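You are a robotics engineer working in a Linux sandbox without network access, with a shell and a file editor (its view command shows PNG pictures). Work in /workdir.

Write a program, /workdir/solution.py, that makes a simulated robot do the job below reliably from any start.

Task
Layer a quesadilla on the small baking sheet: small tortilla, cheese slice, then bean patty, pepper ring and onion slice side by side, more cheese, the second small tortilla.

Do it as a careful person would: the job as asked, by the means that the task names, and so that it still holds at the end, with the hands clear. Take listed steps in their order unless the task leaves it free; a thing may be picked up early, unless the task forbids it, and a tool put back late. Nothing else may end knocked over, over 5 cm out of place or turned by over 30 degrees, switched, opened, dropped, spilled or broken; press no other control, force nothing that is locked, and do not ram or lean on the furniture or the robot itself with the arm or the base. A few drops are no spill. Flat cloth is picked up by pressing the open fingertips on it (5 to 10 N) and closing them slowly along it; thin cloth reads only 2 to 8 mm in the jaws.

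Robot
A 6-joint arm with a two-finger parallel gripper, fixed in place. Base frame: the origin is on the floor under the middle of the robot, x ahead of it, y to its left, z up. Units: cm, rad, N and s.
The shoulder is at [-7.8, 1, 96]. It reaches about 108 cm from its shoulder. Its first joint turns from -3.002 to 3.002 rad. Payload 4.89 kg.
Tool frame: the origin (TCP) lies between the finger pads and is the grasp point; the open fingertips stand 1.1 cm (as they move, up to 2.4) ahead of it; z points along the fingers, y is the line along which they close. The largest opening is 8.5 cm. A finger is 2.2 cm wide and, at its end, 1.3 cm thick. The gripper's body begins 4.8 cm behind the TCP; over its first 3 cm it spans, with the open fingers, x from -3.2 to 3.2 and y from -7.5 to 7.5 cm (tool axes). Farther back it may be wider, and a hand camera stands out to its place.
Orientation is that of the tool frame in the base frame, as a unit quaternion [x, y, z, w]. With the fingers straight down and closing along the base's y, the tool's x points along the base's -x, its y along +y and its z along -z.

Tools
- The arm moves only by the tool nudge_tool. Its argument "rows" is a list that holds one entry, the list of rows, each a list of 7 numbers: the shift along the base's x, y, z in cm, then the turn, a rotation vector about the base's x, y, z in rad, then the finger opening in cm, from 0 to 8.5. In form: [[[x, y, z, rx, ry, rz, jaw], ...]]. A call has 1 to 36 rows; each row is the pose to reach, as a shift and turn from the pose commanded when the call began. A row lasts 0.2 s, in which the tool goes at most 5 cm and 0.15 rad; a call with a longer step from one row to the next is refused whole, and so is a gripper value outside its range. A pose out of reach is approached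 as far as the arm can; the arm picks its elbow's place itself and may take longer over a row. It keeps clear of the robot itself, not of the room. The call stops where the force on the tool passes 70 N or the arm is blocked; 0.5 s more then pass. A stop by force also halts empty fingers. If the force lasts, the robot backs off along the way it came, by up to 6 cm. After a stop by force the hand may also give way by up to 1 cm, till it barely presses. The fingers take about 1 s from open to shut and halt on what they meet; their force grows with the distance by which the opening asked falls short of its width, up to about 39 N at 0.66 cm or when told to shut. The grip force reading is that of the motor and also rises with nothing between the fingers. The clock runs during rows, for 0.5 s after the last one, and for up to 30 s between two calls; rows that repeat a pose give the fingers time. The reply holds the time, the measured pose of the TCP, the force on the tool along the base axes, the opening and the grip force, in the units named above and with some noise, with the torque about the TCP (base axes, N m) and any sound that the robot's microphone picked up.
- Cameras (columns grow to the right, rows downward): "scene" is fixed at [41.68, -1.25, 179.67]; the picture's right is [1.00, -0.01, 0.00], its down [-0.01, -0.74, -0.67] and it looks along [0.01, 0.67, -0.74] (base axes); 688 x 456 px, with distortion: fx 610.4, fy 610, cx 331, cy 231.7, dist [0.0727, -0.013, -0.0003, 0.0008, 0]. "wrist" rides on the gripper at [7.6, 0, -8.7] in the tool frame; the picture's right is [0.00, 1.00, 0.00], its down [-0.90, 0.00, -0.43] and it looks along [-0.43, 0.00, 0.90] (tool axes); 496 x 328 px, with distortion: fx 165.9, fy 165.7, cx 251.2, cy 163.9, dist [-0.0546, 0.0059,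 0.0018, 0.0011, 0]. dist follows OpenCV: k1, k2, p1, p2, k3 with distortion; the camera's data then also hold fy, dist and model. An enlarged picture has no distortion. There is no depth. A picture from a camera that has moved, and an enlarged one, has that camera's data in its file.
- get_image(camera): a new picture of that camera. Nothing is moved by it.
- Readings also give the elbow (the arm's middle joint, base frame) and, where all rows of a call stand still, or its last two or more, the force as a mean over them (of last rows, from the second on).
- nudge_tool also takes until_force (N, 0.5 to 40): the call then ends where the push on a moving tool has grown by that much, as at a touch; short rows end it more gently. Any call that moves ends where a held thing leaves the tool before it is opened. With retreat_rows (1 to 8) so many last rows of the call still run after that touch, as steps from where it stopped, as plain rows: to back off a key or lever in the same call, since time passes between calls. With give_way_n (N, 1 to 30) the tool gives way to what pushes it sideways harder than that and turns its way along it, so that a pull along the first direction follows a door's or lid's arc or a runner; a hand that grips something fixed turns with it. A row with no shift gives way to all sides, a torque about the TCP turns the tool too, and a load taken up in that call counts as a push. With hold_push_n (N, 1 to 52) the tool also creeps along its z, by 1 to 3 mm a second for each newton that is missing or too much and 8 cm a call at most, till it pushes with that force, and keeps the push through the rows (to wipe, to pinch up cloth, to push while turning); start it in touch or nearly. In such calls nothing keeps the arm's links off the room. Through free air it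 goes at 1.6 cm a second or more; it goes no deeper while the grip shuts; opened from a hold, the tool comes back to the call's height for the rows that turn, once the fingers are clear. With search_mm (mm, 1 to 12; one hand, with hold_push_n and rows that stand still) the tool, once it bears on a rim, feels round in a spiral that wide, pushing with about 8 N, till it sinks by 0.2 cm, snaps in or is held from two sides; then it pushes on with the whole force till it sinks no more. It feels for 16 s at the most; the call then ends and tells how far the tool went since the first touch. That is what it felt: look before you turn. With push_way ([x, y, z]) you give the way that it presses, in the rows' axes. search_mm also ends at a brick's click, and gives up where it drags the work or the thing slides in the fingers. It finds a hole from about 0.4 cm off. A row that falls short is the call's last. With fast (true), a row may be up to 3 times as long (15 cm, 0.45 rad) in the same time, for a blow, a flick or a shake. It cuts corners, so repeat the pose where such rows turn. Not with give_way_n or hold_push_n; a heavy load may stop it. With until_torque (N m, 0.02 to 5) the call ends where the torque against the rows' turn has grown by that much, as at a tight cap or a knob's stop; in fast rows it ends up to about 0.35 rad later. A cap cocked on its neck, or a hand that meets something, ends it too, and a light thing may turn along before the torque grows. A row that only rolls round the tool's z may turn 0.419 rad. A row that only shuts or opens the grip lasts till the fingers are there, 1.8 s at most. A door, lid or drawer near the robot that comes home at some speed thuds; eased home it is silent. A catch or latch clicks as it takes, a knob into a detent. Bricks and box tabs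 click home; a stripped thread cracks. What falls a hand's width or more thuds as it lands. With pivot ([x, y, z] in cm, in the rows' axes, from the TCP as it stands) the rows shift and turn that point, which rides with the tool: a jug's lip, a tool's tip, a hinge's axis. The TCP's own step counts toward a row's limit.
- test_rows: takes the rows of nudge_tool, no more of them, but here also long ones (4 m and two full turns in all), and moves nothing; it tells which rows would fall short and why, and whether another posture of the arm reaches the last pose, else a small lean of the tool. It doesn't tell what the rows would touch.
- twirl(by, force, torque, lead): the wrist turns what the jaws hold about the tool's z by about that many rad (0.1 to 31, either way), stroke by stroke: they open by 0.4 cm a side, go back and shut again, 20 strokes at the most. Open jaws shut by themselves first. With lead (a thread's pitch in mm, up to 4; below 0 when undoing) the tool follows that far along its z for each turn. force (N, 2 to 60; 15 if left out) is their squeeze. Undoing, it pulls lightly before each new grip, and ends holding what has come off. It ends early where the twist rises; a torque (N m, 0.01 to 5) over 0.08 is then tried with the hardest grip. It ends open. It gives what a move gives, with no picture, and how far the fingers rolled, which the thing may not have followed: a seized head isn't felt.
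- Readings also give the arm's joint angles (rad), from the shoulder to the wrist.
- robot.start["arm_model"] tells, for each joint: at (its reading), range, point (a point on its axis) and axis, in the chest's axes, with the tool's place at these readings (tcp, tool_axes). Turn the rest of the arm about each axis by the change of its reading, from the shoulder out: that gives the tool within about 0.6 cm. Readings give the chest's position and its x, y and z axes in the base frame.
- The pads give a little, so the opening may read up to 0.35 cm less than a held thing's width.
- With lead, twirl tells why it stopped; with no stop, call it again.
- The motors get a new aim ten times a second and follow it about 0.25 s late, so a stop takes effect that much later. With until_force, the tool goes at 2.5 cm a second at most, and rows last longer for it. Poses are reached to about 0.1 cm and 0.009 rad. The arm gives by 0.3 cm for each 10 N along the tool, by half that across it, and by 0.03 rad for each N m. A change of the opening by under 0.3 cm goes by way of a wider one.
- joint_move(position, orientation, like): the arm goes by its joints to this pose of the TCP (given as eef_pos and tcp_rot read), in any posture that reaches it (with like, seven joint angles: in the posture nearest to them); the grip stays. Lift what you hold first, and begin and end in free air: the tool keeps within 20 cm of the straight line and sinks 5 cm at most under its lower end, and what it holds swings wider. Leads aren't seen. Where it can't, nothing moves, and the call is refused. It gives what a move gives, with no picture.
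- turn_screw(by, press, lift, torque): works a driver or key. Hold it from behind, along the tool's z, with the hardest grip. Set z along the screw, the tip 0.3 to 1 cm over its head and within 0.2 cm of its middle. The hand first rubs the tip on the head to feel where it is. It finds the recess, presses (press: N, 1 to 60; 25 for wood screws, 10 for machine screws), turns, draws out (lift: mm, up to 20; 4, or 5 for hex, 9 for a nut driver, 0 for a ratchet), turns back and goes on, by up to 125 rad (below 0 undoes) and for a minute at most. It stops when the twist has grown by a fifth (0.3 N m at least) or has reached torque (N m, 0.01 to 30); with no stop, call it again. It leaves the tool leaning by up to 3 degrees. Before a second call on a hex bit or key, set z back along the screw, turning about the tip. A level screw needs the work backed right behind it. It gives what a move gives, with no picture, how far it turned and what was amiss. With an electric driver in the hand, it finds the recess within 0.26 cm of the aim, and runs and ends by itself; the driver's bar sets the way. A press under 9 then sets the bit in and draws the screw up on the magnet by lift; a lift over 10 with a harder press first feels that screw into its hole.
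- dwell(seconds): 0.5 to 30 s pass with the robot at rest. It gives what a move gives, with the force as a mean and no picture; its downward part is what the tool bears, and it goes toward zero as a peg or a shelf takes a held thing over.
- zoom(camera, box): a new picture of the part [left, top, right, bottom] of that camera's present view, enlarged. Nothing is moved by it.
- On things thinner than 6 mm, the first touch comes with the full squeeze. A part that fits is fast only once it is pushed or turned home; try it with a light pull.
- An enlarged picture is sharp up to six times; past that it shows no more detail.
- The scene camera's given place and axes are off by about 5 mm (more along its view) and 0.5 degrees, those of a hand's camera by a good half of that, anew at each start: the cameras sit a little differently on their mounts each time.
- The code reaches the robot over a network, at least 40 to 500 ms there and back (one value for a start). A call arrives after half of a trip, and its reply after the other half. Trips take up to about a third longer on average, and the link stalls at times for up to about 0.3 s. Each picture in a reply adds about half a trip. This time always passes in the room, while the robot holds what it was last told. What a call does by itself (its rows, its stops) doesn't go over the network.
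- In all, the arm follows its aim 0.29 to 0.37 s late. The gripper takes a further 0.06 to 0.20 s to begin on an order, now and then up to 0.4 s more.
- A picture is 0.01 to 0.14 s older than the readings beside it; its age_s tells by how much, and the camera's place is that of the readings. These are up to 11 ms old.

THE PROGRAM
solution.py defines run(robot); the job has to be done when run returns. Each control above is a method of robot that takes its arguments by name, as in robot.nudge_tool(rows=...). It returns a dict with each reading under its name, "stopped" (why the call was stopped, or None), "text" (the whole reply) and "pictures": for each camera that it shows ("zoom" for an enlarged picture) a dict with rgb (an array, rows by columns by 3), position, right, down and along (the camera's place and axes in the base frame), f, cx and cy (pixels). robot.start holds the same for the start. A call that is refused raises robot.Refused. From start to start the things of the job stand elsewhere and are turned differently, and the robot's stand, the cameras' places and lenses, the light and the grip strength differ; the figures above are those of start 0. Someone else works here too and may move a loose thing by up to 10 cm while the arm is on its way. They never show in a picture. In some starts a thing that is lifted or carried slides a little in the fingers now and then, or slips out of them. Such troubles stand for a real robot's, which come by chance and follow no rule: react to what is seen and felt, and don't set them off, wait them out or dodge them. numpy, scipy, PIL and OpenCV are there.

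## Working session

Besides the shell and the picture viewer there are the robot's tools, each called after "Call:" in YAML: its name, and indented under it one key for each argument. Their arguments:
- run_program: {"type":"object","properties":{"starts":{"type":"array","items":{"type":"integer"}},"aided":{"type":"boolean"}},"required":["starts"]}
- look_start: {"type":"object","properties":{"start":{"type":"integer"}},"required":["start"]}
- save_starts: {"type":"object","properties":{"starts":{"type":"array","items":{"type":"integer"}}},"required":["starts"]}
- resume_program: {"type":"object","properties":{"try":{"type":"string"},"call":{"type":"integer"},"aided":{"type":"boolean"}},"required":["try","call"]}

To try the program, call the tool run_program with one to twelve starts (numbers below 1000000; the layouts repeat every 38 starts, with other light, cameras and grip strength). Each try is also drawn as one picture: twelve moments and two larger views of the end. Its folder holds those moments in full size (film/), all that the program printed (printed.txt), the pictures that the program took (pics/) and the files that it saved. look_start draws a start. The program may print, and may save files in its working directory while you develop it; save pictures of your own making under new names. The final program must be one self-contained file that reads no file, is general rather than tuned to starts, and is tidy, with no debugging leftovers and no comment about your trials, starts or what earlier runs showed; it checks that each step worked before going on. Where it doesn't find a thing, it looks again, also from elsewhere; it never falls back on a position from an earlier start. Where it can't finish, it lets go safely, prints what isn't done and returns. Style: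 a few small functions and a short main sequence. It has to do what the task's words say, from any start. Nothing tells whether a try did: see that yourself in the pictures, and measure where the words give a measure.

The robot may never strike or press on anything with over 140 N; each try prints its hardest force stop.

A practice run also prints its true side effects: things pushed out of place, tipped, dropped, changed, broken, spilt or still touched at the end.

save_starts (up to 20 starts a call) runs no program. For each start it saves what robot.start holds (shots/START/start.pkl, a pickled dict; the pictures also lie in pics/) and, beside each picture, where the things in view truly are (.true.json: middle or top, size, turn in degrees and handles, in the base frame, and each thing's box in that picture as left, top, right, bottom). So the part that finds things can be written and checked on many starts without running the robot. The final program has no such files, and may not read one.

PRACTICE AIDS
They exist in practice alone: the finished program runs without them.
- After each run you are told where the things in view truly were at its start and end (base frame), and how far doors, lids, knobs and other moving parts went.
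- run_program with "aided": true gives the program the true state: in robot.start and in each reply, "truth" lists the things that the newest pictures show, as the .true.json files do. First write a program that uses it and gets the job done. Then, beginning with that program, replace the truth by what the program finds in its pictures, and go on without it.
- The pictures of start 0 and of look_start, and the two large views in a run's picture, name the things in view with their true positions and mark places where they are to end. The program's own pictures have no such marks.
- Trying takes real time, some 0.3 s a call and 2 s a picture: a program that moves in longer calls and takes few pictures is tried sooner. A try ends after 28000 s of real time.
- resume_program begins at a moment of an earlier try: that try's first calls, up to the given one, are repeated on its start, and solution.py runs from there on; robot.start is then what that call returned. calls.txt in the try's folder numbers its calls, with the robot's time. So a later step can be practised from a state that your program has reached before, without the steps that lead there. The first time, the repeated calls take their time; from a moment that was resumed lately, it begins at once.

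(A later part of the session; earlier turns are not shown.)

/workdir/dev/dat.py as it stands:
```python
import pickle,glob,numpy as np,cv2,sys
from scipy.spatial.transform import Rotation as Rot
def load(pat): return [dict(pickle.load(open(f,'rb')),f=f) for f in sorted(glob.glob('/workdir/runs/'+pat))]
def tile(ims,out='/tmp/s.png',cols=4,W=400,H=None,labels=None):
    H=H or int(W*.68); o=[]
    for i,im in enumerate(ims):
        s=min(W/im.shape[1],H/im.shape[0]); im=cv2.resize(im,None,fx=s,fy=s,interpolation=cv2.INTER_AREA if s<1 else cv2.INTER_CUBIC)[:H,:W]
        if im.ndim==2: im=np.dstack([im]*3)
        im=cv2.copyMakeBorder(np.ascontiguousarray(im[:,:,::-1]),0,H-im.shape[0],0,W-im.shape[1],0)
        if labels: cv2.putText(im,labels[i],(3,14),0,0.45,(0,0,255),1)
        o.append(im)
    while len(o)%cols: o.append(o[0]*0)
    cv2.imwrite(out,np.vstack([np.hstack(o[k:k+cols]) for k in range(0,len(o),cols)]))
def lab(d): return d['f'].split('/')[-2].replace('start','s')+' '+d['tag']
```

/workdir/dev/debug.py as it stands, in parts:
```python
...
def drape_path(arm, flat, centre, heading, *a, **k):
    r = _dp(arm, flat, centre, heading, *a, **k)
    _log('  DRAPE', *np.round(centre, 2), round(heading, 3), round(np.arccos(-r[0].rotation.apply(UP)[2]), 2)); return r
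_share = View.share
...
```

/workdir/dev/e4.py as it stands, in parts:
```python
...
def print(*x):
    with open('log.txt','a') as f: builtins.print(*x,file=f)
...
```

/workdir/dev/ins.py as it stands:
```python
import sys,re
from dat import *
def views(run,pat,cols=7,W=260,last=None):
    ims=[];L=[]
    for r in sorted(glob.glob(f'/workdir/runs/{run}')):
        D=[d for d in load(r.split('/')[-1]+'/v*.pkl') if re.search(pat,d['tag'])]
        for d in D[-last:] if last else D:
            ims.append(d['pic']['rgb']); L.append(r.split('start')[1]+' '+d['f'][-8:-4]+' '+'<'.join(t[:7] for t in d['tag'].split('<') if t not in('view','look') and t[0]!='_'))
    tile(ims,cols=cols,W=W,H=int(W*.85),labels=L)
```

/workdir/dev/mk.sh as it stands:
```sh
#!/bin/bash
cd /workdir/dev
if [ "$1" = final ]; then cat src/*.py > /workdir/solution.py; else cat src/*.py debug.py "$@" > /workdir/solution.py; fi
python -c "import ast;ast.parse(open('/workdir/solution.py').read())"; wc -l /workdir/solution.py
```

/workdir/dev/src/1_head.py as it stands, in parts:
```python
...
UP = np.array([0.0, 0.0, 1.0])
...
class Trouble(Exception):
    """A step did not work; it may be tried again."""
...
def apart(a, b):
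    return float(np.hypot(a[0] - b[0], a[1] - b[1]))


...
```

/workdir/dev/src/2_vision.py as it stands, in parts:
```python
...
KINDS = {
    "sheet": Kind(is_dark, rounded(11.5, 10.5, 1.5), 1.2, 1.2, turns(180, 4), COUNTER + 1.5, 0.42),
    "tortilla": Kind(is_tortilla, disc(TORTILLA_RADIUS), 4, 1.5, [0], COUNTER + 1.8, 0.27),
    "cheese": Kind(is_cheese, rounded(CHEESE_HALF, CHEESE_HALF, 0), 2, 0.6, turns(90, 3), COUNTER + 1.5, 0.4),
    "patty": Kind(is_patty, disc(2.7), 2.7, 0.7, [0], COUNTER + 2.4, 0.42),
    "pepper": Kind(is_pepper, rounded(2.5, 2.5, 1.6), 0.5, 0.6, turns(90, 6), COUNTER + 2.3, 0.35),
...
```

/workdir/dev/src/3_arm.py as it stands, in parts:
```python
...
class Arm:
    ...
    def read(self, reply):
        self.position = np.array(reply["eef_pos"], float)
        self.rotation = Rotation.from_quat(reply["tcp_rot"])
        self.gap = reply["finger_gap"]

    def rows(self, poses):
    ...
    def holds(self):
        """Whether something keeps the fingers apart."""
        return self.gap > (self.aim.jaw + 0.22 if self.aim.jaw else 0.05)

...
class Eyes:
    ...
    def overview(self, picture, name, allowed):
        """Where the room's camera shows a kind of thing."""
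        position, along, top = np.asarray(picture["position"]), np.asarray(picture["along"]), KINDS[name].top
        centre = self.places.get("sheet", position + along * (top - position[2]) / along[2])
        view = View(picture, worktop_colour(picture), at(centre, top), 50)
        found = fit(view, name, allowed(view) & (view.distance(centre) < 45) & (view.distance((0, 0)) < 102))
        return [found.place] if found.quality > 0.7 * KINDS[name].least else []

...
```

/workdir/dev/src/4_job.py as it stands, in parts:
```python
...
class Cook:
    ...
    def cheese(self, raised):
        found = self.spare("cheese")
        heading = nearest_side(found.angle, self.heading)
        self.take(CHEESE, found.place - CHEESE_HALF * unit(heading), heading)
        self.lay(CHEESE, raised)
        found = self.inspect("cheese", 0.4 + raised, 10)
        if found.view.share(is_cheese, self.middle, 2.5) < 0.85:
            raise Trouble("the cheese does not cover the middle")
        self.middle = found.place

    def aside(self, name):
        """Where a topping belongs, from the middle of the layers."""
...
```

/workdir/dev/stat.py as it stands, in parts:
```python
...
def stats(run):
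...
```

```bash
cd /workdir/dev; python - <<'E'
import re
def sub(f,a,b):
    s=open(f).read(); assert s.count(a)==1,(f,a,s.count(a)); open(f,'w').write(s.replace(a,b))
sub('src/3_arm.py','''        self.gap = reply["finger_gap"]
''','''        self.gap, self.squeeze = reply["finger_gap"], reply["finger_force"]
''')
sub('src/3_arm.py','''        return self.gap > (self.aim.jaw + 0.22 if self.aim.jaw else 0.05)''','''        return self.squeeze > 3 if self.aim.jaw else self.gap > 0.05''')
sub('src/4_job.py','''            raise Trouble("the cheese does not cover the middle")
        self.middle = found.place
''','''            raise Trouble("the cheese does not cover the middle")
        if not raised:
            self.middle = found.place
''')
sub('debug.py','np.arccos(-r[0].rotation.apply(UP)[2])','np.arccos(min(1, -r[0].rotation.apply(UP)[2]))')
E
./mk.sh; grep -h "gap" /workdir/runs/0[34]*/log.txt | grep -E "topping" | awk '{for(i=1;i<=NF;i++) if($i=="gap") print $2, $(i+1), $(i+2)}' | awk '$2<5.9 && $3<6 && $3>1.2' | head -20; ls dev 2>/dev/null; ls
```

```text
757 /workdir/solution.py
base4.py
dat.py
debug.py
e1.py
e10.py
e11.py
e12.py
e13.py
e14.py
e15.py
e2.py
e3.py
e4.py
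e5.py
e6.py
e7.py
e8.py
e9.py
ev.py
f1.py
ins.py
lib.py
mk.sh
ser.py
sheet.py
show.py
src
src_bak029
src_bak040
stat.py
tv.py
v0.py
vt.py
x1.py
x2.py
x3.py
```

```bash
cd /workdir/dev; cat /workdir/shots/3001/pics/000_scene.true.json | head -c 900; cat > ov.py <<'E'
import glob,pickle,json,sys,numpy as np
from multiprocessing import Pool
exec(''.join(open(f).read() for f in sorted(glob.glob('src/*.py'))))
def one(n):
    s=pickle.load(open(f'/workdir/shots/{n}/start.pkl','rb')); T=json.load(open(f'/workdir/shots/{n}/pics/000_scene.true.json'))
    T=T if isinstance(T,list) else T.get('things',T)
    e=Eyes.__new__(Eyes); e.places={}; out={}
    for name in KINDS:
        t=[x for x in T if name in x['name']]
        g=e.overview(s['pictures']['scene'],name,lambda v:True)
        d=min([apart(x.get('centre',x.get('middle',x.get('top'))),g[0]) for x in t]) if g and t else (None if t else 'notruth')
        out[name]=d if not isinstance(d,float) else round(d,1)
        if name=='sheet' and t: e.places['sheet']=np.array(t[0].get('centre'))
    return n,out
if __name__=='__main__':
    with Pool(4) as p:
        R=p.map(one,range(3001,3081))
    for n,o in R:
        b={k:v for k,v in o.items() if not isinstance(v,float) or v>3.5}
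        if b: print(n,b)
E
timeout 560 python ov.py
```

```text
{"time_s": 0.0, "things": [{"name": "small tortilla", "centre": [39.9, 75.2, 93.3], "corners": [[47.2, 79.1, 93.2], [38.2, 83.2, 93.2], [31.8, 72.9, 93.0], [43.3, 67.5, 93.1]], "top_z": 93.4, "box": [420, 163, 470, 207]}, {"name": "small tortilla", "centre": [40.4, 75.4, 93.5], "corners": [[47.7, 78.8, 93.4], [37.0, 83.0, 93.3], [33.1, 71.3, 93.4], [45.1, 68.6, 93.3]], "top_z": 93.6, "box": [422, 164, 493, 215]}, {"name": "cheese slice", "centre": [66.2, 30.2, 93.0], "corners": [[71.4, 32.7, 93.0], [63.7, 35.3, 93.0], [61.1, 27.7, 93.0], [68.7, 25.1, 93.0]], "top_z": 93.0, "box": [252, 292, 303, 336]}, {"name": "cheese slice", "centre": [75.1, 26.6, 93.0], "corners": [[80.5, 28.7, 93.0], [73.0, 32.0, 93.0], [69.8, 24.6, 93.0], [77.1, 21.3, 93.0]], "top_z": 93.0, "box": [233, 334, 291, 389]}, {"name": "red pepper ring", "centre": [70.0, 43.6, 93.5], "size": [5.6, 5.4, 1.2], "yaw": -2.0, "3002 {'onion': None}
3003 {'onion': None}
3007 {'onion': None}
3009 {'onion': None}
3013 {'onion': None}
3014 {'onion': None}
3015 {'onion': None}
3016 {'onion': None}
3018 {'onion': None}
3021 {'tortilla': 5.4, 'onion': None}
3024 {'sheet': 3.9}
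3026 {'onion': None}
3028 {'onion': None}
3034 {'onion': None}
3036 {'onion': None}
3038 {'onion': None}
3039 {'onion': None}
3040 {'onion': None}
3045 {'onion': None}
3051 {'onion': None}
3053 {'onion': None}
3054 {'onion': None}
3055 {'onion': None}
3058 {'onion': None}
3059 {'onion': None}
3060 {'onion': None}
3062 {'onion': None}
3064 {'onion': None}
3067 {'onion': None}
3071 {'onion': None}
3072 {'onion': None}
3074 {'onion': None}
3075 {'onion': None}
3077 {'onion': None}
3078 {'onion': None}
3079 {'onion': None}
3080 {'onion': None}
```

Call:
run_program:
  starts: [37,3026,3021,3024,2011,86,87,88,89,90,91,92]

```text
start 37: the program ran to its end; ended at 313 s after 194 calls; force stops 0; side effects: none; picture: runs/047_start37/film.png
truly, at the start (base frame, cm): small tortilla middle [39.9, 75.2, 93.3]; small tortilla middle [40.4, 75.4, 93.5]; cheese slice middle [66.2, 30.2, 93.0]; cheese slice middle [75.1, 26.6, 93.0]; red pepper ring middle [70.0, 43.6, 93.5], turned -2.0 degrees; onion slice middle [73.7, 36.0, 93.5], turned -22.0 degrees; black bean patty middle [81.7, 38.8, 93.5], turned -22.0 degrees; small baking sheet middle [56.0, 54.4, 92.3], turned -41.0 degrees
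truly, at the end (base frame, cm): small tortilla middle [55.9, 54.2, 93.2]; small tortilla middle [56.0, 53.7, 92.0]; small baking sheet middle [56.0, 54.4, 92.3], turned -41.0 degrees
truly, parts that move: blender pulse key slides from 0 (shut) to 2 (open) mm: -0 at the start, -0 to -0 on the way, -0 at the end
The quesadilla is layered.

start 3026: the program ran to its end; ended at 285 s after 191 calls; force stops 0; side effects: none; picture: runs/047_start3026/film.png
truly, at the start (base frame, cm): small tortilla middle [33.5, 65.6, 93.3]; small tortilla middle [34.0, 66.0, 93.5]; cheese slice middle [55.4, 26.1, 93.0]; cheese slice middle [61.0, 18.4, 93.0]; red pepper ring middle [65.6, 35.5, 93.5], turned -34.0 degrees; onion slice middle [64.8, 27.1, 93.5], turned -54.0 degrees; black bean patty middle [73.0, 25.4, 93.5], turned -54.0 degrees; small baking sheet middle [46.1, 44.9, 92.3], turned -48.0 degrees; chopping board middle [63.8, 26.4, 92.2], turned -54.0 degrees
truly, at the end (base frame, cm): small tortilla middle [47.3, 43.8, 93.3]; small tortilla middle [46.4, 44.1, 92.0]; small baking sheet middle [46.1, 44.9, 92.3], turned -48.0 degrees; chopping board middle [64.0, 26.5, 92.2], turned -54.0 degrees
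The quesadilla is layered.

start 3021: the program ran to its end; ended at 293 s after 211 calls; force stops 0; side effects: none; picture: runs/047_start3021/film.png
truly, at the start (base frame, cm): small tortilla middle [32.3, 77.7, 93.3]; small tortilla middle [32.7, 78.1, 93.5]; cheese slice middle [59.1, 42.3, 93.0]; cheese slice middle [65.7, 35.3, 93.0]; red pepper ring middle [68.3, 52.8, 93.5], turned -27.0 degrees; onion slice middle [68.4, 44.4, 93.5], turned -47.0 degrees; black bean patty middle [76.8, 43.5, 93.5], turned -47.0 degrees; small baking sheet middle [46.6, 60.9, 92.3], turned -32.0 degrees
truly, at the end (base frame, cm): small tortilla middle [47.4, 60.7, 93.3]; small tortilla middle [46.5, 61.0, 92.0]; small baking sheet middle [46.6, 60.9, 92.3], turned -32.0 degrees; round board middle [32.5, 77.9, 92.4], turned -50.0 degrees
The quesadilla is layered.

start 3024: the program ran to its end; ended at 326 s after 195 calls; force stops 0; side effects: none; picture: runs/047_start3024/film.png
truly, at the start (base frame, cm): small tortilla middle [27.8, 79.1, 93.3]; small tortilla middle [28.0, 79.6, 93.5]; cheese slice middle [59.9, 43.5, 93.0]; cheese slice middle [65.3, 35.6, 93.0]; red pepper ring middle [70.5, 52.5, 93.5], turned -36.0 degrees; onion slice middle [69.4, 44.1, 93.5], turned -56.0 degrees; black bean patty middle [77.6, 42.1, 93.5], turned -56.0 degrees; small baking sheet middle [46.6, 60.5, 92.3], turned -44.0 degrees
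truly, at the end (base frame, cm): small tortilla middle [46.2, 61.1, 93.3]; small tortilla middle [45.9, 60.8, 92.0]; small baking sheet middle [46.6, 60.5, 92.3], turned -44.0 degrees
The quesadilla is layered.

start 2011: the program ran to its end; ended at 289 s after 201 calls; force stops 0; side effects: none; picture: runs/047_start2011/film.png
truly, at the start (base frame, cm): small tortilla middle [38.3, 75.4, 93.3]; small tortilla middle [38.7, 75.8, 93.5]; cheese slice middle [64.2, 39.5, 93.0]; cheese slice middle [69.8, 31.7, 93.0]; red pepper ring middle [74.6, 48.7, 93.5], turned -35.0 degrees; onion slice middle [73.7, 40.4, 93.5], turned -55.0 degrees; black bean patty middle [81.9, 38.5, 93.5], turned -55.0 degrees; small baking sheet middle [56.5, 61.2, 92.3], turned -48.0 degrees
truly, at the end (base frame, cm): small tortilla middle [56.9, 61.3, 93.3]; small tortilla middle [56.4, 60.9, 92.0]; small baking sheet middle [56.5, 61.2, 92.3], turned -48.0 degrees
The quesadilla is layered.

start 86: the program ran to its end; ended at 322 s after 195 calls; force stops 0; side effects: none; picture: runs/047_start86/film.png
truly, at the start (base frame, cm): small tortilla middle [35.2, 69.3, 93.3]; small tortilla middle [35.4, 69.9, 93.5]; cheese slice middle [62.1, 29.9, 93.0]; cheese slice middle [68.2, 22.4, 93.0]; red pepper ring middle [71.9, 39.7, 93.5], turned -31.0 degrees; onion slice middle [71.5, 31.3, 93.5], turned -51.0 degrees; black bean patty middle [79.8, 29.9, 93.5], turned -51.0 degrees; small baking sheet middle [52.6, 50.4, 92.3], turned -44.0 degrees
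truly, at the end (base frame, cm): small tortilla middle [53.2, 50.1, 93.3]; small tortilla middle [52.5, 50.3, 92.0]; small baking sheet middle [52.6, 50.4, 92.3], turned -44.0 degrees; round board middle [35.3, 69.6, 92.4], turned -26.0 degrees
The quesadilla is layered.

start 87: the program ran to its end; ended at 326 s after 191 calls; force stops 0; side effects: none; picture: runs/047_start87/film.png
truly, at the start (base frame, cm): small tortilla middle [30.6, 72.0, 93.3]; small tortilla middle [30.8, 72.5, 93.5]; cheese slice middle [56.0, 35.5, 93.0]; cheese slice middle [62.9, 28.8, 93.0]; red pepper ring middle [64.6, 46.5, 93.5], turned -24.0 degrees; onion slice middle [65.2, 38.1, 93.5], turned -44.0 degrees; black bean patty middle [73.6, 37.7, 93.5], turned -44.0 degrees; small baking sheet middle [48.1, 53.9, 92.3], turned -50.0 degrees; chopping board middle [64.3, 37.2, 92.2], turned -44.0 degrees
truly, at the end (base frame, cm): small tortilla middle [48.1, 53.9, 93.3]; small tortilla middle [47.7, 54.0, 92.0]; small baking sheet middle [48.1, 53.9, 92.3], turned -50.0 degrees; chopping board middle [64.4, 37.2, 92.2], turned -44.0 degrees; round board middle [30.7, 72.2, 92.4], turned -18.0 degrees
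The quesadilla is layered.

start 88: the program ran to its end; ended at 343 s after 206 calls; force stops 0; side effects: none; picture: runs/047_start88/film.png
truly, at the start (base frame, cm): small tortilla middle [34.0, 67.1, 93.3]; small tortilla middle [34.2, 67.7, 93.5]; cheese slice middle [61.1, 32.0, 93.0]; cheese slice middle [68.2, 25.6, 93.0]; red pepper ring middle [69.2, 43.3, 93.5], turned -22.0 degrees; onion slice middle [70.1, 34.9, 93.5], turned -42.0 degrees; black bean patty middle [78.5, 34.9, 93.5], turned -42.0 degrees; small baking sheet middle [52.4, 50.9, 92.3], turned -41.0 degrees
truly, at the end (base frame, cm): small tortilla middle [53.4, 51.2, 93.3]; small tortilla middle [52.5, 51.1, 92.0]; small baking sheet middle [52.4, 50.9, 92.3], turned -41.0 degrees
Trouble: both tortillas came up
The quesadilla is layered.

start 89: the program ran to its end; ended at 349 s after 207 calls; force stops 0; side effects: none; picture: runs/047_start89/film.png
truly, at the start (base frame, cm): small tortilla middle [24.0, 69.6, 93.3]; small tortilla middle [24.5, 69.8, 93.5]; cheese slice middle [53.1, 41.6, 93.0]; cheese slice middle [58.5, 33.6, 93.0]; red pepper ring middle [63.7, 50.6, 93.5], turned -36.0 degrees; onion slice middle [62.6, 42.2, 93.5], turned -56.0 degrees; black bean patty middle [70.8, 40.1, 93.5], turned -56.0 degrees; small baking sheet middle [42.7, 56.3, 92.3], turned -47.0 degrees; chopping board middle [61.6, 41.5, 92.2], turned -56.0 degrees
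truly, at the end (base frame, cm): small tortilla middle [42.9, 55.5, 93.3]; small tortilla middle [42.8, 55.8, 92.0]; small baking sheet middle [42.7, 56.3, 92.3], turned -47.0 degrees; chopping board middle [61.8, 41.6, 92.2], turned -56.0 degrees
truly, parts that move: left wide cupboard door turns from 0 (shut) to 108 (open) degrees: 0 at the start, 0 to 0 on the way, 0 at the end
Trouble: the fingers missed the edge
The quesadilla is layered.

start 90: the program ran to its end; ended at 371 s after 195 calls; force stops 0; side effects: none; picture: runs/047_start90/film.png
truly, at the start (base frame, cm): small tortilla middle [16.2, 75.6, 93.3]; small tortilla middle [16.6, 76.1, 93.5]; cheese slice middle [45.1, 43.2, 93.0]; cheese slice middle [51.4, 36.0, 93.0]; red pepper ring middle [54.5, 53.5, 93.5], turned -29.0 degrees; onion slice middle [54.4, 45.0, 93.5], turned -49.0 degrees; black bean patty middle [62.8, 44.0, 93.5], turned -49.0 degrees; small baking sheet middle [36.3, 65.1, 92.3], turned -35.0 degrees
truly, at the end (base frame, cm): small tortilla middle [36.9, 65.4, 93.3]; small tortilla middle [36.5, 64.9, 92.0]; small baking sheet middle [36.3, 65.1, 92.3], turned -35.0 degrees; round board middle [16.4, 75.9, 92.4], turned -39.0 degrees
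truly, parts that move: right wide cupboard door turns from 0 (shut) to 108 (open) degrees: 0 at the start, 0 to 0 on the way, 0 at the end
The quesadilla is layered.

start 91: the program ran to its end; ended at 364 s after 209 calls; force stops 0; side effects: none; picture: runs/047_start91/film.png
truly, at the start (base frame, cm): small tortilla middle [36.0, 79.2, 93.3]; small tortilla middle [36.6, 79.3, 93.5]; cheese slice middle [60.8, 40.9, 93.0]; cheese slice middle [63.7, 31.7, 93.0]; red pepper ring middle [73.4, 46.5, 93.5], turned -52.0 degrees; onion slice middle [70.0, 38.8, 93.5], turned -72.0 degrees; black bean patty middle [77.3, 34.5, 93.5], turned -72.0 degrees; small baking sheet middle [50.6, 58.0, 92.3], turned -40.0 degrees
truly, at the end (base frame, cm): small tortilla middle [51.0, 57.3, 93.2]; small tortilla middle [50.5, 57.4, 92.0]; small baking sheet middle [50.6, 58.0, 92.3], turned -40.0 degrees
truly, parts that move: narrow cupboard drawer slides from 0 (shut) to 475 (open) mm: 0 at the start, 0 to 0 on the way, 0 at the end
Trouble: stopped in row 6: the held thing left the tool; the commanded pose is now the measured one
The quesadilla is layered.

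start 92: the program ran to its end; ended at 337 s after 189 calls; force stops 0; side effects: none; picture: runs/047_start92/film.png
truly, at the start (base frame, cm): small tortilla middle [32.4, 75.9, 93.3]; small tortilla middle [32.6, 76.4, 93.5]; cheese slice middle [58.1, 44.7, 93.0]; cheese slice middle [62.3, 36.1, 93.0]; red pepper ring middle [69.9, 52.0, 93.5], turned -44.0 degrees; onion slice middle [67.6, 43.9, 93.5], turned -64.0 degrees; black bean patty middle [75.4, 40.6, 93.5], turned -64.0 degrees; small baking sheet middle [49.2, 62.5, 92.3], turned -42.0 degrees
truly, at the end (base frame, cm): small tortilla middle [49.2, 62.3, 93.3]; small tortilla middle [48.8, 62.2, 92.0]; small baking sheet middle [49.2, 62.5, 92.3], turned -42.0 degrees
truly, parts that move: narrow cupboard drawer slides from 0 (shut) to 475 (open) mm: 0 at the start, 0 to 0 on the way, 0 at the end
The quesadilla is layered.
```

```bash
cd /workdir/dev; python - <<E
exec(open('stat.py').read()); stats('047*')
exec(open('ins.py').read()); views('047*','inspect',12,160)
E
grep -n -B12 -A25 "PRINT Trouble" /workdir/runs/047_start91/log.txt | grep -v AIM | cut -c1-190
```

```text
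047_start2011 1 out0.83 tor(-0.3,-0.1) che(0.3,0.1) pat(2.8,3.2) pep(2.7,-2.8) oni(-2.7,0.1) pat(2.8,3.2) pep(2.7,-2.8) oni(-2.7,0.1) che(-0.1,-0.1) out-0.09 tor(-0.1,-0.1) dq 0
047_start3021 1 out0.96 tor(-0.1,0.2) che(0.0,0.0) pat(2.4,3.0) pep(2.3,-3.0) oni(-3.1,0.1) pat(2.2,3.0) pep(2.3,-3.0) oni(-3.1,0.1) che(0.2,-0.0) out0.11 tor(0.0,-0.3) dq 0
047_start3024 1 out0.71 tor(-0.1,0.6) che(-0.1,-0.1) pat(2.4,3.0) pep(2.2,-3.0) oni(-3.3,0.1) pat(2.3,3.1) pep(2.2,-3.0) oni(-3.3,0.1) che(0.2,-0.0) out0.0 tor(0.2,0.2) dq 0
047_start3026 1 out0.79 tor(-0.2,-0.8) che(0.1,-0.3) pat(2.5,2.8) pep(2.4,-3.3) oni(-2.9,-0.2) pat(2.5,2.8) pep(2.4,-3.3) oni(-2.9,-0.2) che(0.0,-0.2) out0.06 tor(-0.1,0.3) dq 0
047_start37 1 out1.03 tor(-0.4,-0.5) che(0.2,-0.0) pat(2.5,2.6) pep(2.5,-2.8) oni(-2.7,0.1) pat(2.3,2.4) pep(2.4,-2.7) oni(-2.7,0.1) che(0.0,0.0) out0.0 tor(-0.1,0.3) dq 0
047_start86 1 out0.76 tor(-0.2,0.0) che(-0.1,-0.1) pat(2.3,2.9) pep(2.1,-3.1) oni(-3.2,-0.0) pat(2.2,3.0) pep(2.1,-3.1) oni(-3.2,-0.0) che(0.1,-0.1) out-0.01 tor(0.2,-0.0) dq 0
047_start87 1 out0.83 tor(-0.2,0.5) che(0.0,0.0) pat(2.5,3.1) pep(2.4,-3.2) oni(-3.0,-0.1) pat(2.5,3.1) pep(2.4,-3.2) oni(-3.0,-0.1) che(0.2,-0.2) out-0.01 tor(0.1,0.1) dq 0
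047_start88 1 out0.71 [Trouble: both tortillas came up] out0.57 tor(0.3,0.1) che(0.1,-0.3) pat(2.5,2.7) pep(2.5,-3.1) oni(-2.8,-0.4) pat(2.5,2.6) pep(2.5,-3.1) oni(-2.8,-0.4) che(0.1,-0.1) out-0.88 tor(0.2,0.2) dq 0
047_start89 1 out0.96 [Trouble: the fingers missed the edge] out0.93 tor(-0.4,-0.3) che(0.0,-0.2) pat(2.3,2.7) pep(2.3,-3.1) oni(-2.9,-0.1) pat(2.3,2.7) pep(2.3,-3.1) oni(-2.9,-0.1) che(0.0,0.0) out-0.24 tor(0.0,0.0) dq 0
047_start90 1 out0.92 tor(-0.1,-0.3) che(0.2,-0.0) pat(2.5,3.0) pep(2.5,-3.0) oni(-2.9,0.0) pat(2.5,3.0) pep(2.5,-3.0) oni(-2.9,0.0) che(0.1,-0.1) out0.06 tor(0.0,0.2) dq 0
047_start91 1 out0.92 tor(-0.5,-0.4) che(0.0,0.0) [Trouble: stopped in row 6: the held thing left the tool; the commanded pose is now t] pat(2.3,2.6) pep(2.3,-2.8) oni(-3.0,-0.0) pat(2.3,2.4) pep(2.3,-2.8) oni(-3.0,-0.0) che(0.1,-0.3) out-0.01 tor(-0.0,-0.2) dq 0
047_start92 1 out0.7 tor(-0.5,0.0) che(0.0,0.0) pat(2.4,2.8) pep(2.4,-3.0) oni(-2.9,-0.1) pat(2.3,2.7) pep(2.4,-3.0) oni(-2.9,-0.1) che(0.1,-0.1) out0.04 tor(0.3,-0.1) dq 0
108-  FIT v20 free_yaw<topping<_run_code<_run_mo onion [70.19 38.81 93.9 ] 0 q 0.87 
109-#82 reach<grip_topping<topping<_run_co t 139.6 [77.45, 34.39, 98.53] F [-0.2, 0.5, -1.6] gap 7.22 0.1  
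111-#83 touch_down<grip_topping<topping<_r t 145.2 [77.3, 34.34, 94.41] F [-0.4, -0.5, 0.7] gap 7.26 0.2 stopped in row 24: the force on the tool changed by as much as was asked; the command
112-#84 grip_topping<topping<_run_code<_ru t 146.6 [77.28, 34.36, 95.04] F [0.0, -0.6, -0.3] gap 7.26 0.1  
114-  FIT v21 grip_topping<topping<_run_code<_ru patty [76.94 34.19 94.06] 0 q 0.76 
115-#86 grip_topping<topping<_run_code<_ru t 149.4 [77.26, 34.34, 95.11] F [0.1, -0.6, 2.2] gap 5.17 10.1  
117-#87 topping<_run_code<_run_module_as_m t 151.0 [77.3, 34.37, 98.51] F [0.6, 0.9, -0.4] gap 5.12 9.6  
119-#88 topping<_run_code<_run_module_as_m t 152.9 [69.49, 42.03, 98.72] F [-0.4, -0.1, 0.1] gap 4.81 0.1 stopped in row 6: the held thing left the tool; the commanded pose is now the measur
120:PRINT Trouble: stopped in row 6: the held thing left the tool; the commanded pose is now the measured one
121-#89 let_go<_run_code<_run_module_as_ma t 154.4 [69.7, 41.82, 99.2] F [0.0, -0.7, -0.1] gap 6.36 0.0  
123-#90 let_go<_run_code<_run_module_as_ma t 156.0 [69.74, 41.6, 102.15] F [0.7, 1.0, 0.5] gap 6.36 0.0  
125-#91 let_go<_run_code<_run_module_as_ma t 157.2 [69.84, 41.42, 103.49] F [0.7, 0.0, -0.1] gap 6.36 0.1  
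127-#93 reach<hover<look<find<topping<_run t 160.6 [80.8, 31.11, 108.96] F [-0.1, -0.2, 0.0] gap 8.54 0.0  
129-  FIT v22 find<topping<_run_code<_run_module patty [71.19 40.94 93.9 ] 0 q 0.65 
130-#96 reach<hover<look<find<topping<_run t 162.9 [74.71, 37.68, 108.95] F [-0.2, 0.4, -0.5] gap 8.54 0.1  
132-  FIT v23 find<topping<_run_code<_run_module patty [71.19 40.81 93.9 ] 0 q 0.8 
133-  FIT v23 free_yaw<topping<_run_code<_run_mo pepper [73.56 46.44 93.9 ] 84 q 0.89 
134-  FIT v23 free_yaw<topping<_run_code<_run_mo onion [70.06 38.56 93.9 ] 0 q 0.51 
135-#99 reach<grip_topping<topping<_run_co t 168.0 [71.29, 40.71, 98.42] F [-0.2, -0.4, 0.2] gap 7.23 0.1  
137-#100 touch_down<grip_topping<topping<_r t 173.3 [71.45, 40.6, 94.44] F [-0.3, 0.1, 0.3] gap 7.23 0.2 stopped in row 23: the force on the tool changed by as much as was asked; the command
138-#101 grip_topping<topping<_run_code<_ru t 174.7 [71.43, 40.59, 95.25] F [0.2, 0.5, 0.3] gap 7.23 0.1  
140-  FIT v24 grip_topping<topping<_run_code<_ru patty [71.56 41.44 94.09] 0 q 0.61 
141-#103 grip_topping<topping<_run_code<_ru t 177.6 [71.45, 40.59, 95.28] F [1.0, -0.3, 0.6] gap 5.15 9.2  
143-#104 topping<_run_code<_run_module_as_m t 179.1 [71.37, 40.6, 98.6] F [-0.7, 0.6, 0.7] gap 5.15 9.4  
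145-#105 topping<_run_code<_run_module_as_m t 182.2 [50.29, 61.02, 98.76] F [0.3, 0.5, 0.0] gap 5.15 9.2  
```

View /tmp/s.png

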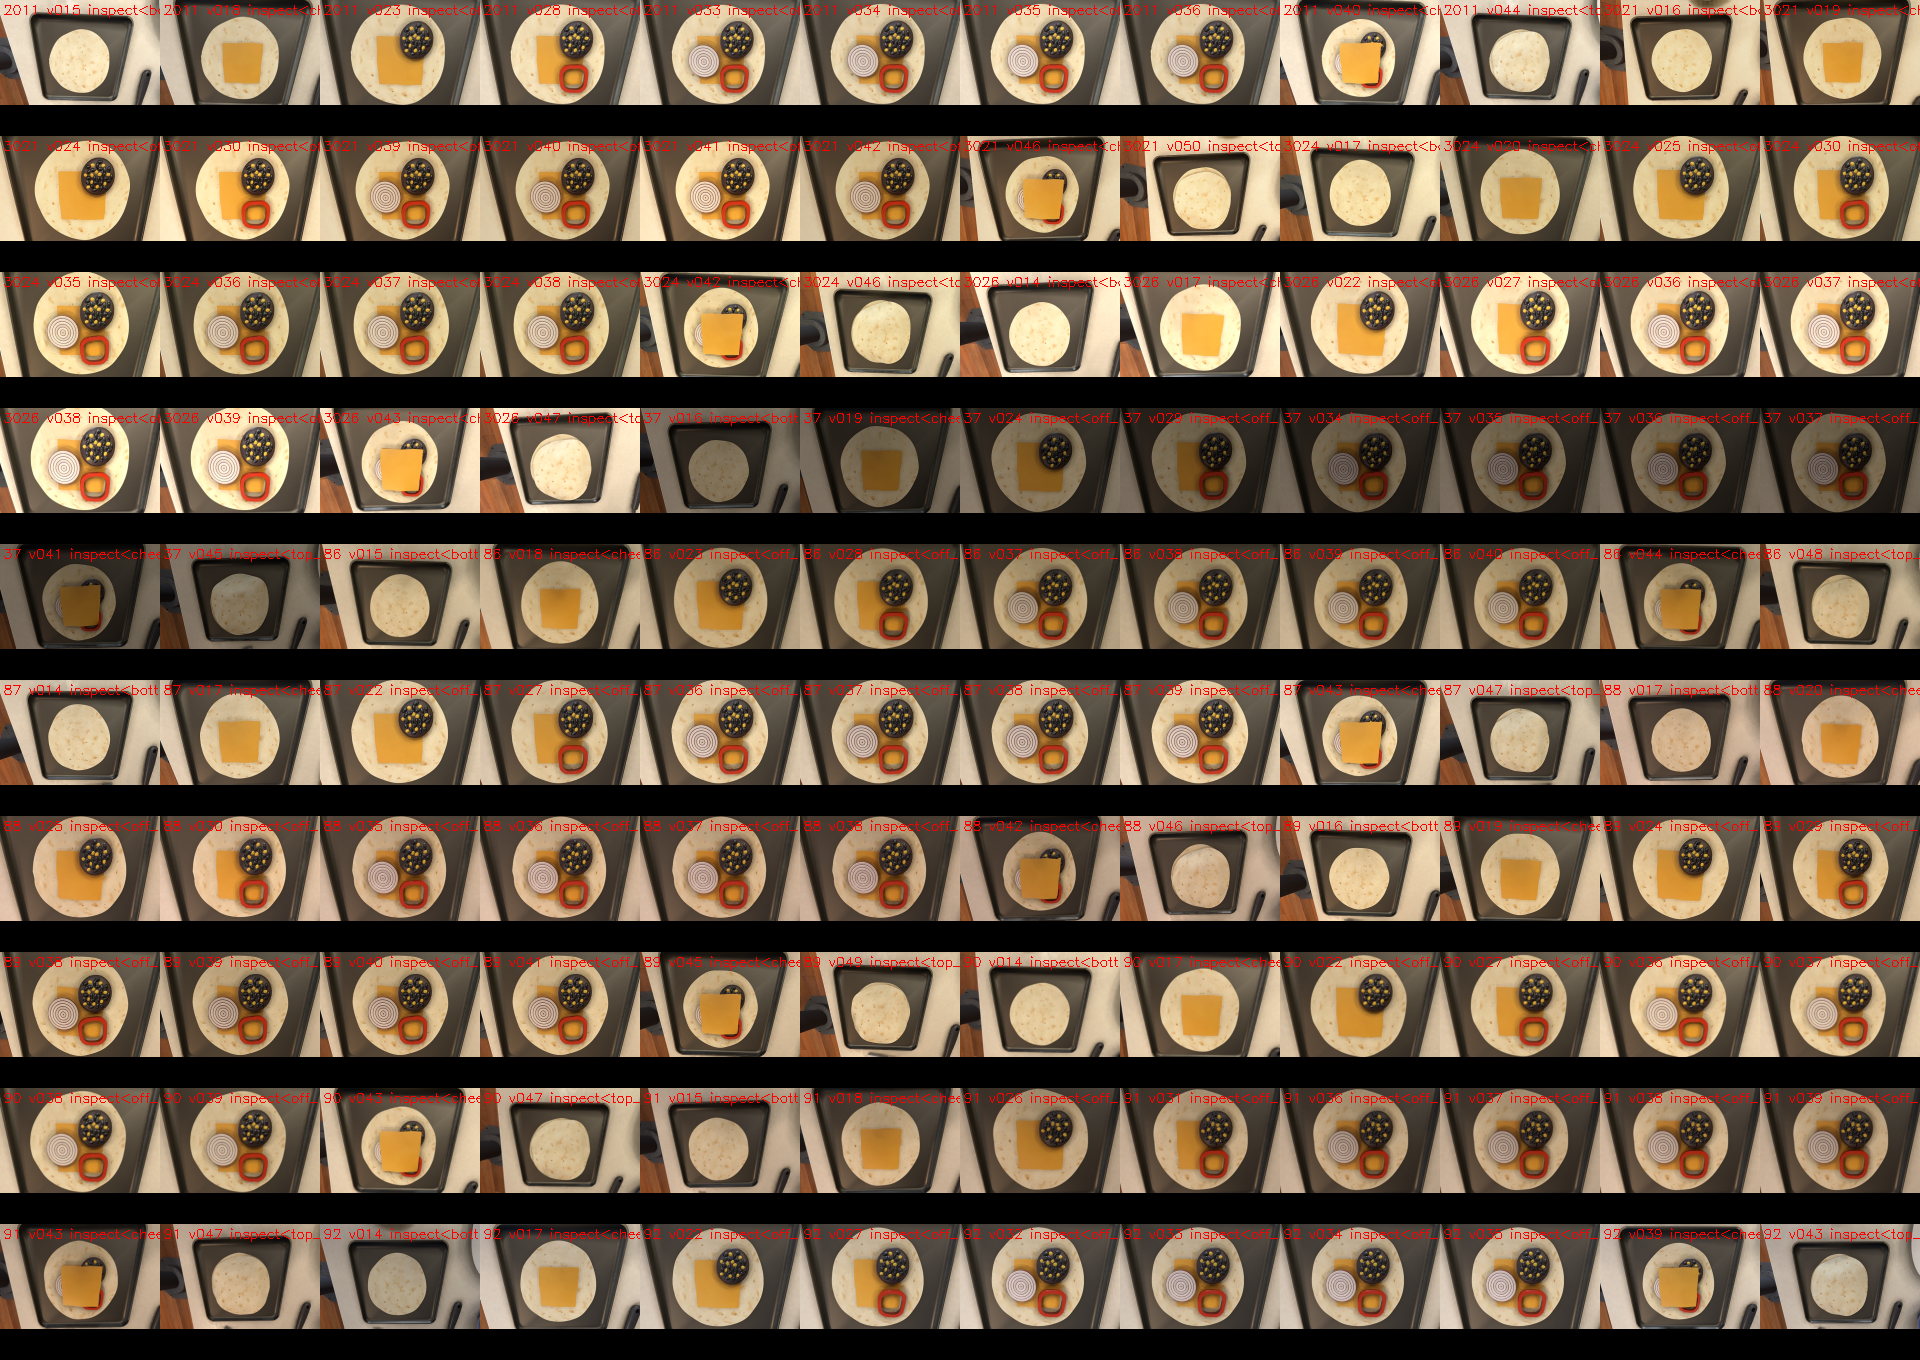

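```bash
cd /workdir/dev; for s in 88 89; do echo == $s; grep -E "scoop|EDGE|OUT|SHARE|PRINT|drag" /workdir/runs/047_start$s/log.txt | grep -v AIM | head -34 | cut -c1-150; done; python - <<E
from dat import *
ims=[];L=[]
for s,rg in ((88,range(9,17)),(89,range(8,16)),(91,range(19,27))):
    for d in load(f'047_start{s}/v*.pkl'):
        if int(d['f'][-7:-4]) in rg: ims.append(d['pic']['rgb']); L.append(f"{s} {d['f'][-8:-4]} "+d['tag'][9:35])
tile(ims,cols=6,W=300,H=220,labels=L)
E
```

```text
== 88
#20 drag<part_tortillas<bottom_tortill t 29.6 [31.61, 64.6, 96.97] F [0.2, -0.1, -1.1] gap 0.41 0.0  
#21 touch_down<drag<part_tortillas<bot t 31.9 [31.58, 64.58, 96.25] F [0.3, -0.3, 0.8] gap 0.41 0.0 stopped in row 8: the force on the tool changed by
#22 drag<part_tortillas<bottom_tortill t 34.3 [30.5, 63.44, 96.26] F [1.3, 0.9, 2.2] gap 0.41 0.0  
#23 drag<part_tortillas<bottom_tortill t 35.4 [30.41, 63.48, 101.19] F [-0.1, -0.8, 0.5] gap 0.41 0.1  
  OUT 0.71
  EDGE [27.96 60.55 93.3 ] 48.0 []
#30 scoop<scoop<take<bottom_tortilla<_ t 40.8 [26.22, 58.58, 101.4] F [0.9, 0.0, -0.6] gap 2.04 0.1  
#31 scoop<scoop<take<bottom_tortilla<_ t 42.1 [26.21, 58.61, 97.37] F [0.1, 0.5, 0.1] gap 2.04 0.0  
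#32 scoop<scoop<take<bottom_tortilla<_ t 46.1 [26.24, 58.64, 94.6] F [-0.1, 0.4, 0.3] gap 2.04 0.1 stopped in row 16: the force on the tool changed by
#33 scoop<scoop<take<bottom_tortilla<_ t 48.8 [27.43, 60.04, 94.65] F [0.2, 0.2, -0.8] gap 2.04 0.1  
#34 scoop<scoop<take<bottom_tortilla<_ t 54.2 [27.96, 60.59, 96.13] F [0.7, -0.6, 1.1] gap 0.43 0.2  
#35 scoop<scoop<take<bottom_tortilla<_ t 55.5 [28.03, 60.7, 96.12] F [0.7, 1.0, -1.2] gap 0.26 35.4  
#36 scoop<scoop<take<bottom_tortilla<_ t 58.8 [31.41, 64.38, 114.0] F [-0.4, 0.4, -0.5] gap 0.26 34.7  
  SHARE bottom_tortilla is_wood 1.0
PRINT Trouble: both tortillas came up
  OUT 0.57
  EDGE [28.21 60.11 93.3 ] 48.0 []
#55 scoop<scoop<take<bottom_tortilla<_ t 86.5 [26.52, 58.23, 101.39] F [-0.2, 0.8, 0.6] gap 1.98 0.1  
#56 scoop<scoop<take<bottom_tortilla<_ t 87.8 [26.63, 58.2, 97.38] F [-0.2, -0.4, 0.5] gap 1.98 0.1  
#57 scoop<scoop<take<bottom_tortilla<_ t 91.9 [26.61, 58.23, 94.57] F [-0.4, 0.0, 0.6] gap 1.99 0.0 stopped in row 16: the force on the tool changed b
#58 scoop<scoop<take<bottom_tortilla<_ t 94.6 [27.65, 59.67, 94.65] F [0.6, -0.1, -0.6] gap 2.02 0.1  
#59 scoop<scoop<take<bottom_tortilla<_ t 99.1 [28.22, 60.23, 96.16] F [0.2, 0.2, 0.1] gap 0.39 2.0  
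#60 scoop<scoop<take<bottom_tortilla<_ t 100.3 [28.22, 60.22, 96.14] F [0.2, 0.7, -0.4] gap 0.19 35.0  
#61 scoop<scoop<take<bottom_tortilla<_ t 103.6 [31.53, 63.91, 114.12] F [-0.2, -0.4, 0.0] gap 0.19 34.6  
  SHARE bottom_tortilla is_wood 0.01
  EDGE [65.41 22.84 93.  ] 45.0 []
#78 scoop<scoop<take<cheese<_run_code< t 131.4 [63.7, 21.16, 101.56] F [-0.3, -0.1, 0.2] gap 2.19 0.1  
#79 scoop<scoop<take<cheese<_run_code< t 132.7 [63.64, 21.17, 97.51] F [0.6, 0.0, -0.8] gap 2.19 0.0  
#80 scoop<scoop<take<cheese<_run_code< t 136.7 [63.65, 21.19, 94.66] F [0.0, -0.3, 1.2] gap 2.19 0.0 stopped in row 16: the force on the tool changed 
#81 scoop<scoop<take<cheese<_run_code< t 140.2 [65.49, 22.87, 94.77] F [0.0, -1.1, -0.7] gap 2.19 0.1  
#82 scoop<scoop<take<cheese<_run_code< t 142.3 [65.08, 22.48, 94.91] F [0.8, -0.2, -0.1] gap 0.63 0.1  
#83 scoop<scoop<take<cheese<_run_code< t 143.4 [65.08, 22.46, 94.99] F [0.2, 0.5, 2.5] gap 0.18 35.5  
#84 scoop<scoop<take<cheese<_run_code< t 145.8 [66.58, 23.91, 105.06] F [-0.1, 0.1, 1.3] gap 0.18 36.7  
  SHARE cheese is_cheese 1.0
== 89
#20 drag<part_tortillas<bottom_tortill t 27.6 [21.61, 67.16, 96.9] F [-0.1, 0.1, 0.0] gap 0.48 0.0  
#21 touch_down<drag<part_tortillas<bot t 30.2 [21.64, 67.19, 96.26] F [0.3, -0.3, 1.5] gap 0.48 0.0 stopped in row 10: the force on the tool changed b
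#22 drag<part_tortillas<bottom_tortill t 32.7 [20.51, 66.0, 96.28] F [0.2, 0.4, 1.0] gap 0.48 0.0  
#23 drag<part_tortillas<bottom_tortill t 34.0 [20.5, 66.0, 101.21] F [-0.1, -0.6, 0.5] gap 0.48 0.2  
  OUT 0.96
  EDGE [17.54 63.21 93.3 ] 44.0 []
#30 scoop<scoop<take<bottom_tortilla<_ t 40.0 [15.74, 61.44, 101.36] F [0.1, 0.1, 0.1] gap 1.99 0.0  
#31 scoop<scoop<take<bottom_tortilla<_ t 41.4 [15.71, 61.45, 97.29] F [0.2, 0.7, 0.1] gap 1.99 0.1  
#32 scoop<scoop<take<bottom_tortilla<_ t 45.8 [15.6, 61.43, 94.4] F [-0.3, 0.2, -0.2] gap 1.99 0.2 stopped in row 16: the force on the tool changed by
#33 scoop<scoop<take<bottom_tortilla<_ t 47.1 [15.65, 61.48, 94.46] F [-0.6, 0.0, 0.2] gap 1.99 0.0 stopped in row 3: the force on the tool changed by
#34 scoop<scoop<take<bottom_tortilla<_ t 53.8 [17.61, 63.22, 96.05] F [0.2, 0.0, 0.5] gap 0.5 0.0  
#35 scoop<scoop<take<bottom_tortilla<_ t 55.0 [17.61, 63.22, 96.05] F [-0.2, 0.1, -0.1] gap 0.01 30.3  
#36 scoop<scoop<take<bottom_tortilla<_ t 58.5 [21.29, 66.74, 113.96] F [0.2, -0.5, 0.1] gap 0.01 30.8  
PRINT Trouble: the fingers missed the edge
  OUT 0.93
  EDGE [17.78 63.44 93.3 ] 44.0 []
#46 scoop<scoop<take<bottom_tortilla<_ t 69.9 [15.98, 61.65, 101.34] F [0.1, 0.2, -0.8] gap 2.07 0.0  
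#47 scoop<scoop<take<bottom_tortilla<_ t 71.4 [15.97, 61.68, 97.26] F [-0.7, 1.0, -0.4] gap 2.07 0.1  
#48 scoop<scoop<take<bottom_tortilla<_ t 75.4 [16.02, 61.71, 94.61] F [0.7, 0.3, 1.2] gap 2.07 0.0 stopped in row 16: the force on the tool changed by
#49 scoop<scoop<take<bottom_tortilla<_ t 78.3 [17.19, 62.96, 94.73] F [-0.2, -0.1, -0.3] gap 2.07 0.1  
#50 scoop<scoop<take<bottom_tortilla<_ t 83.6 [17.84, 63.48, 96.22] F [-0.2, 0.6, -0.3] gap 0.44 0.1  
#51 scoop<scoop<take<bottom_tortilla<_ t 85.1 [17.84, 63.48, 96.23] F [0.1, 0.4, 0.7] gap 0.13 35.6  
#52 scoop<scoop<take<bottom_tortilla<_ t 88.5 [21.4, 66.88, 114.26] F [-0.5, -0.6, 0.6] gap 0.13 41.3  
  SHARE bottom_tortilla is_wood 0.01
  EDGE [49.89 39.23 93.  ] 36.0 []
#68 scoop<scoop<take<cheese<_run_code< t 117.3 [47.99, 37.8, 101.41] F [-0.6, 0.5, 0.0] gap 2.22 0.1  
#69 scoop<scoop<take<cheese<_run_code< t 118.7 [47.92, 37.71, 97.46] F [0.8, -0.5, -0.3] gap 2.22 0.0  
#70 scoop<scoop<take<cheese<_run_code< t 122.9 [47.89, 37.76, 94.65] F [0.5, 1.1, 0.6] gap 2.2 0.1 stopped in row 16: the force on the tool changed by
#71 scoop<scoop<take<cheese<_run_code< t 126.6 [49.91, 39.29, 94.69] F [0.5, -0.3, 0.0] gap 2.26 0.1  
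#72 scoop<scoop<take<cheese<_run_code< t 129.1 [49.46, 38.92, 94.92] F [0.2, 0.1, -0.2] gap 0.52 0.0  
#73 scoop<scoop<take<cheese<_run_code< t 130.6 [49.46, 38.92, 94.92] F [0.4, -0.3, 0.9] gap 0.2 40.1  
#74 scoop<scoop<take<cheese<_run_code< t 133.0 [51.11, 40.08, 104.91] F [0.1, 0.2, 0.2] gap 0.2 42.3  
  SHARE cheese is_cheese 1.0
  EDGE [55.14 31.52 93.  ] 33.0 []
```

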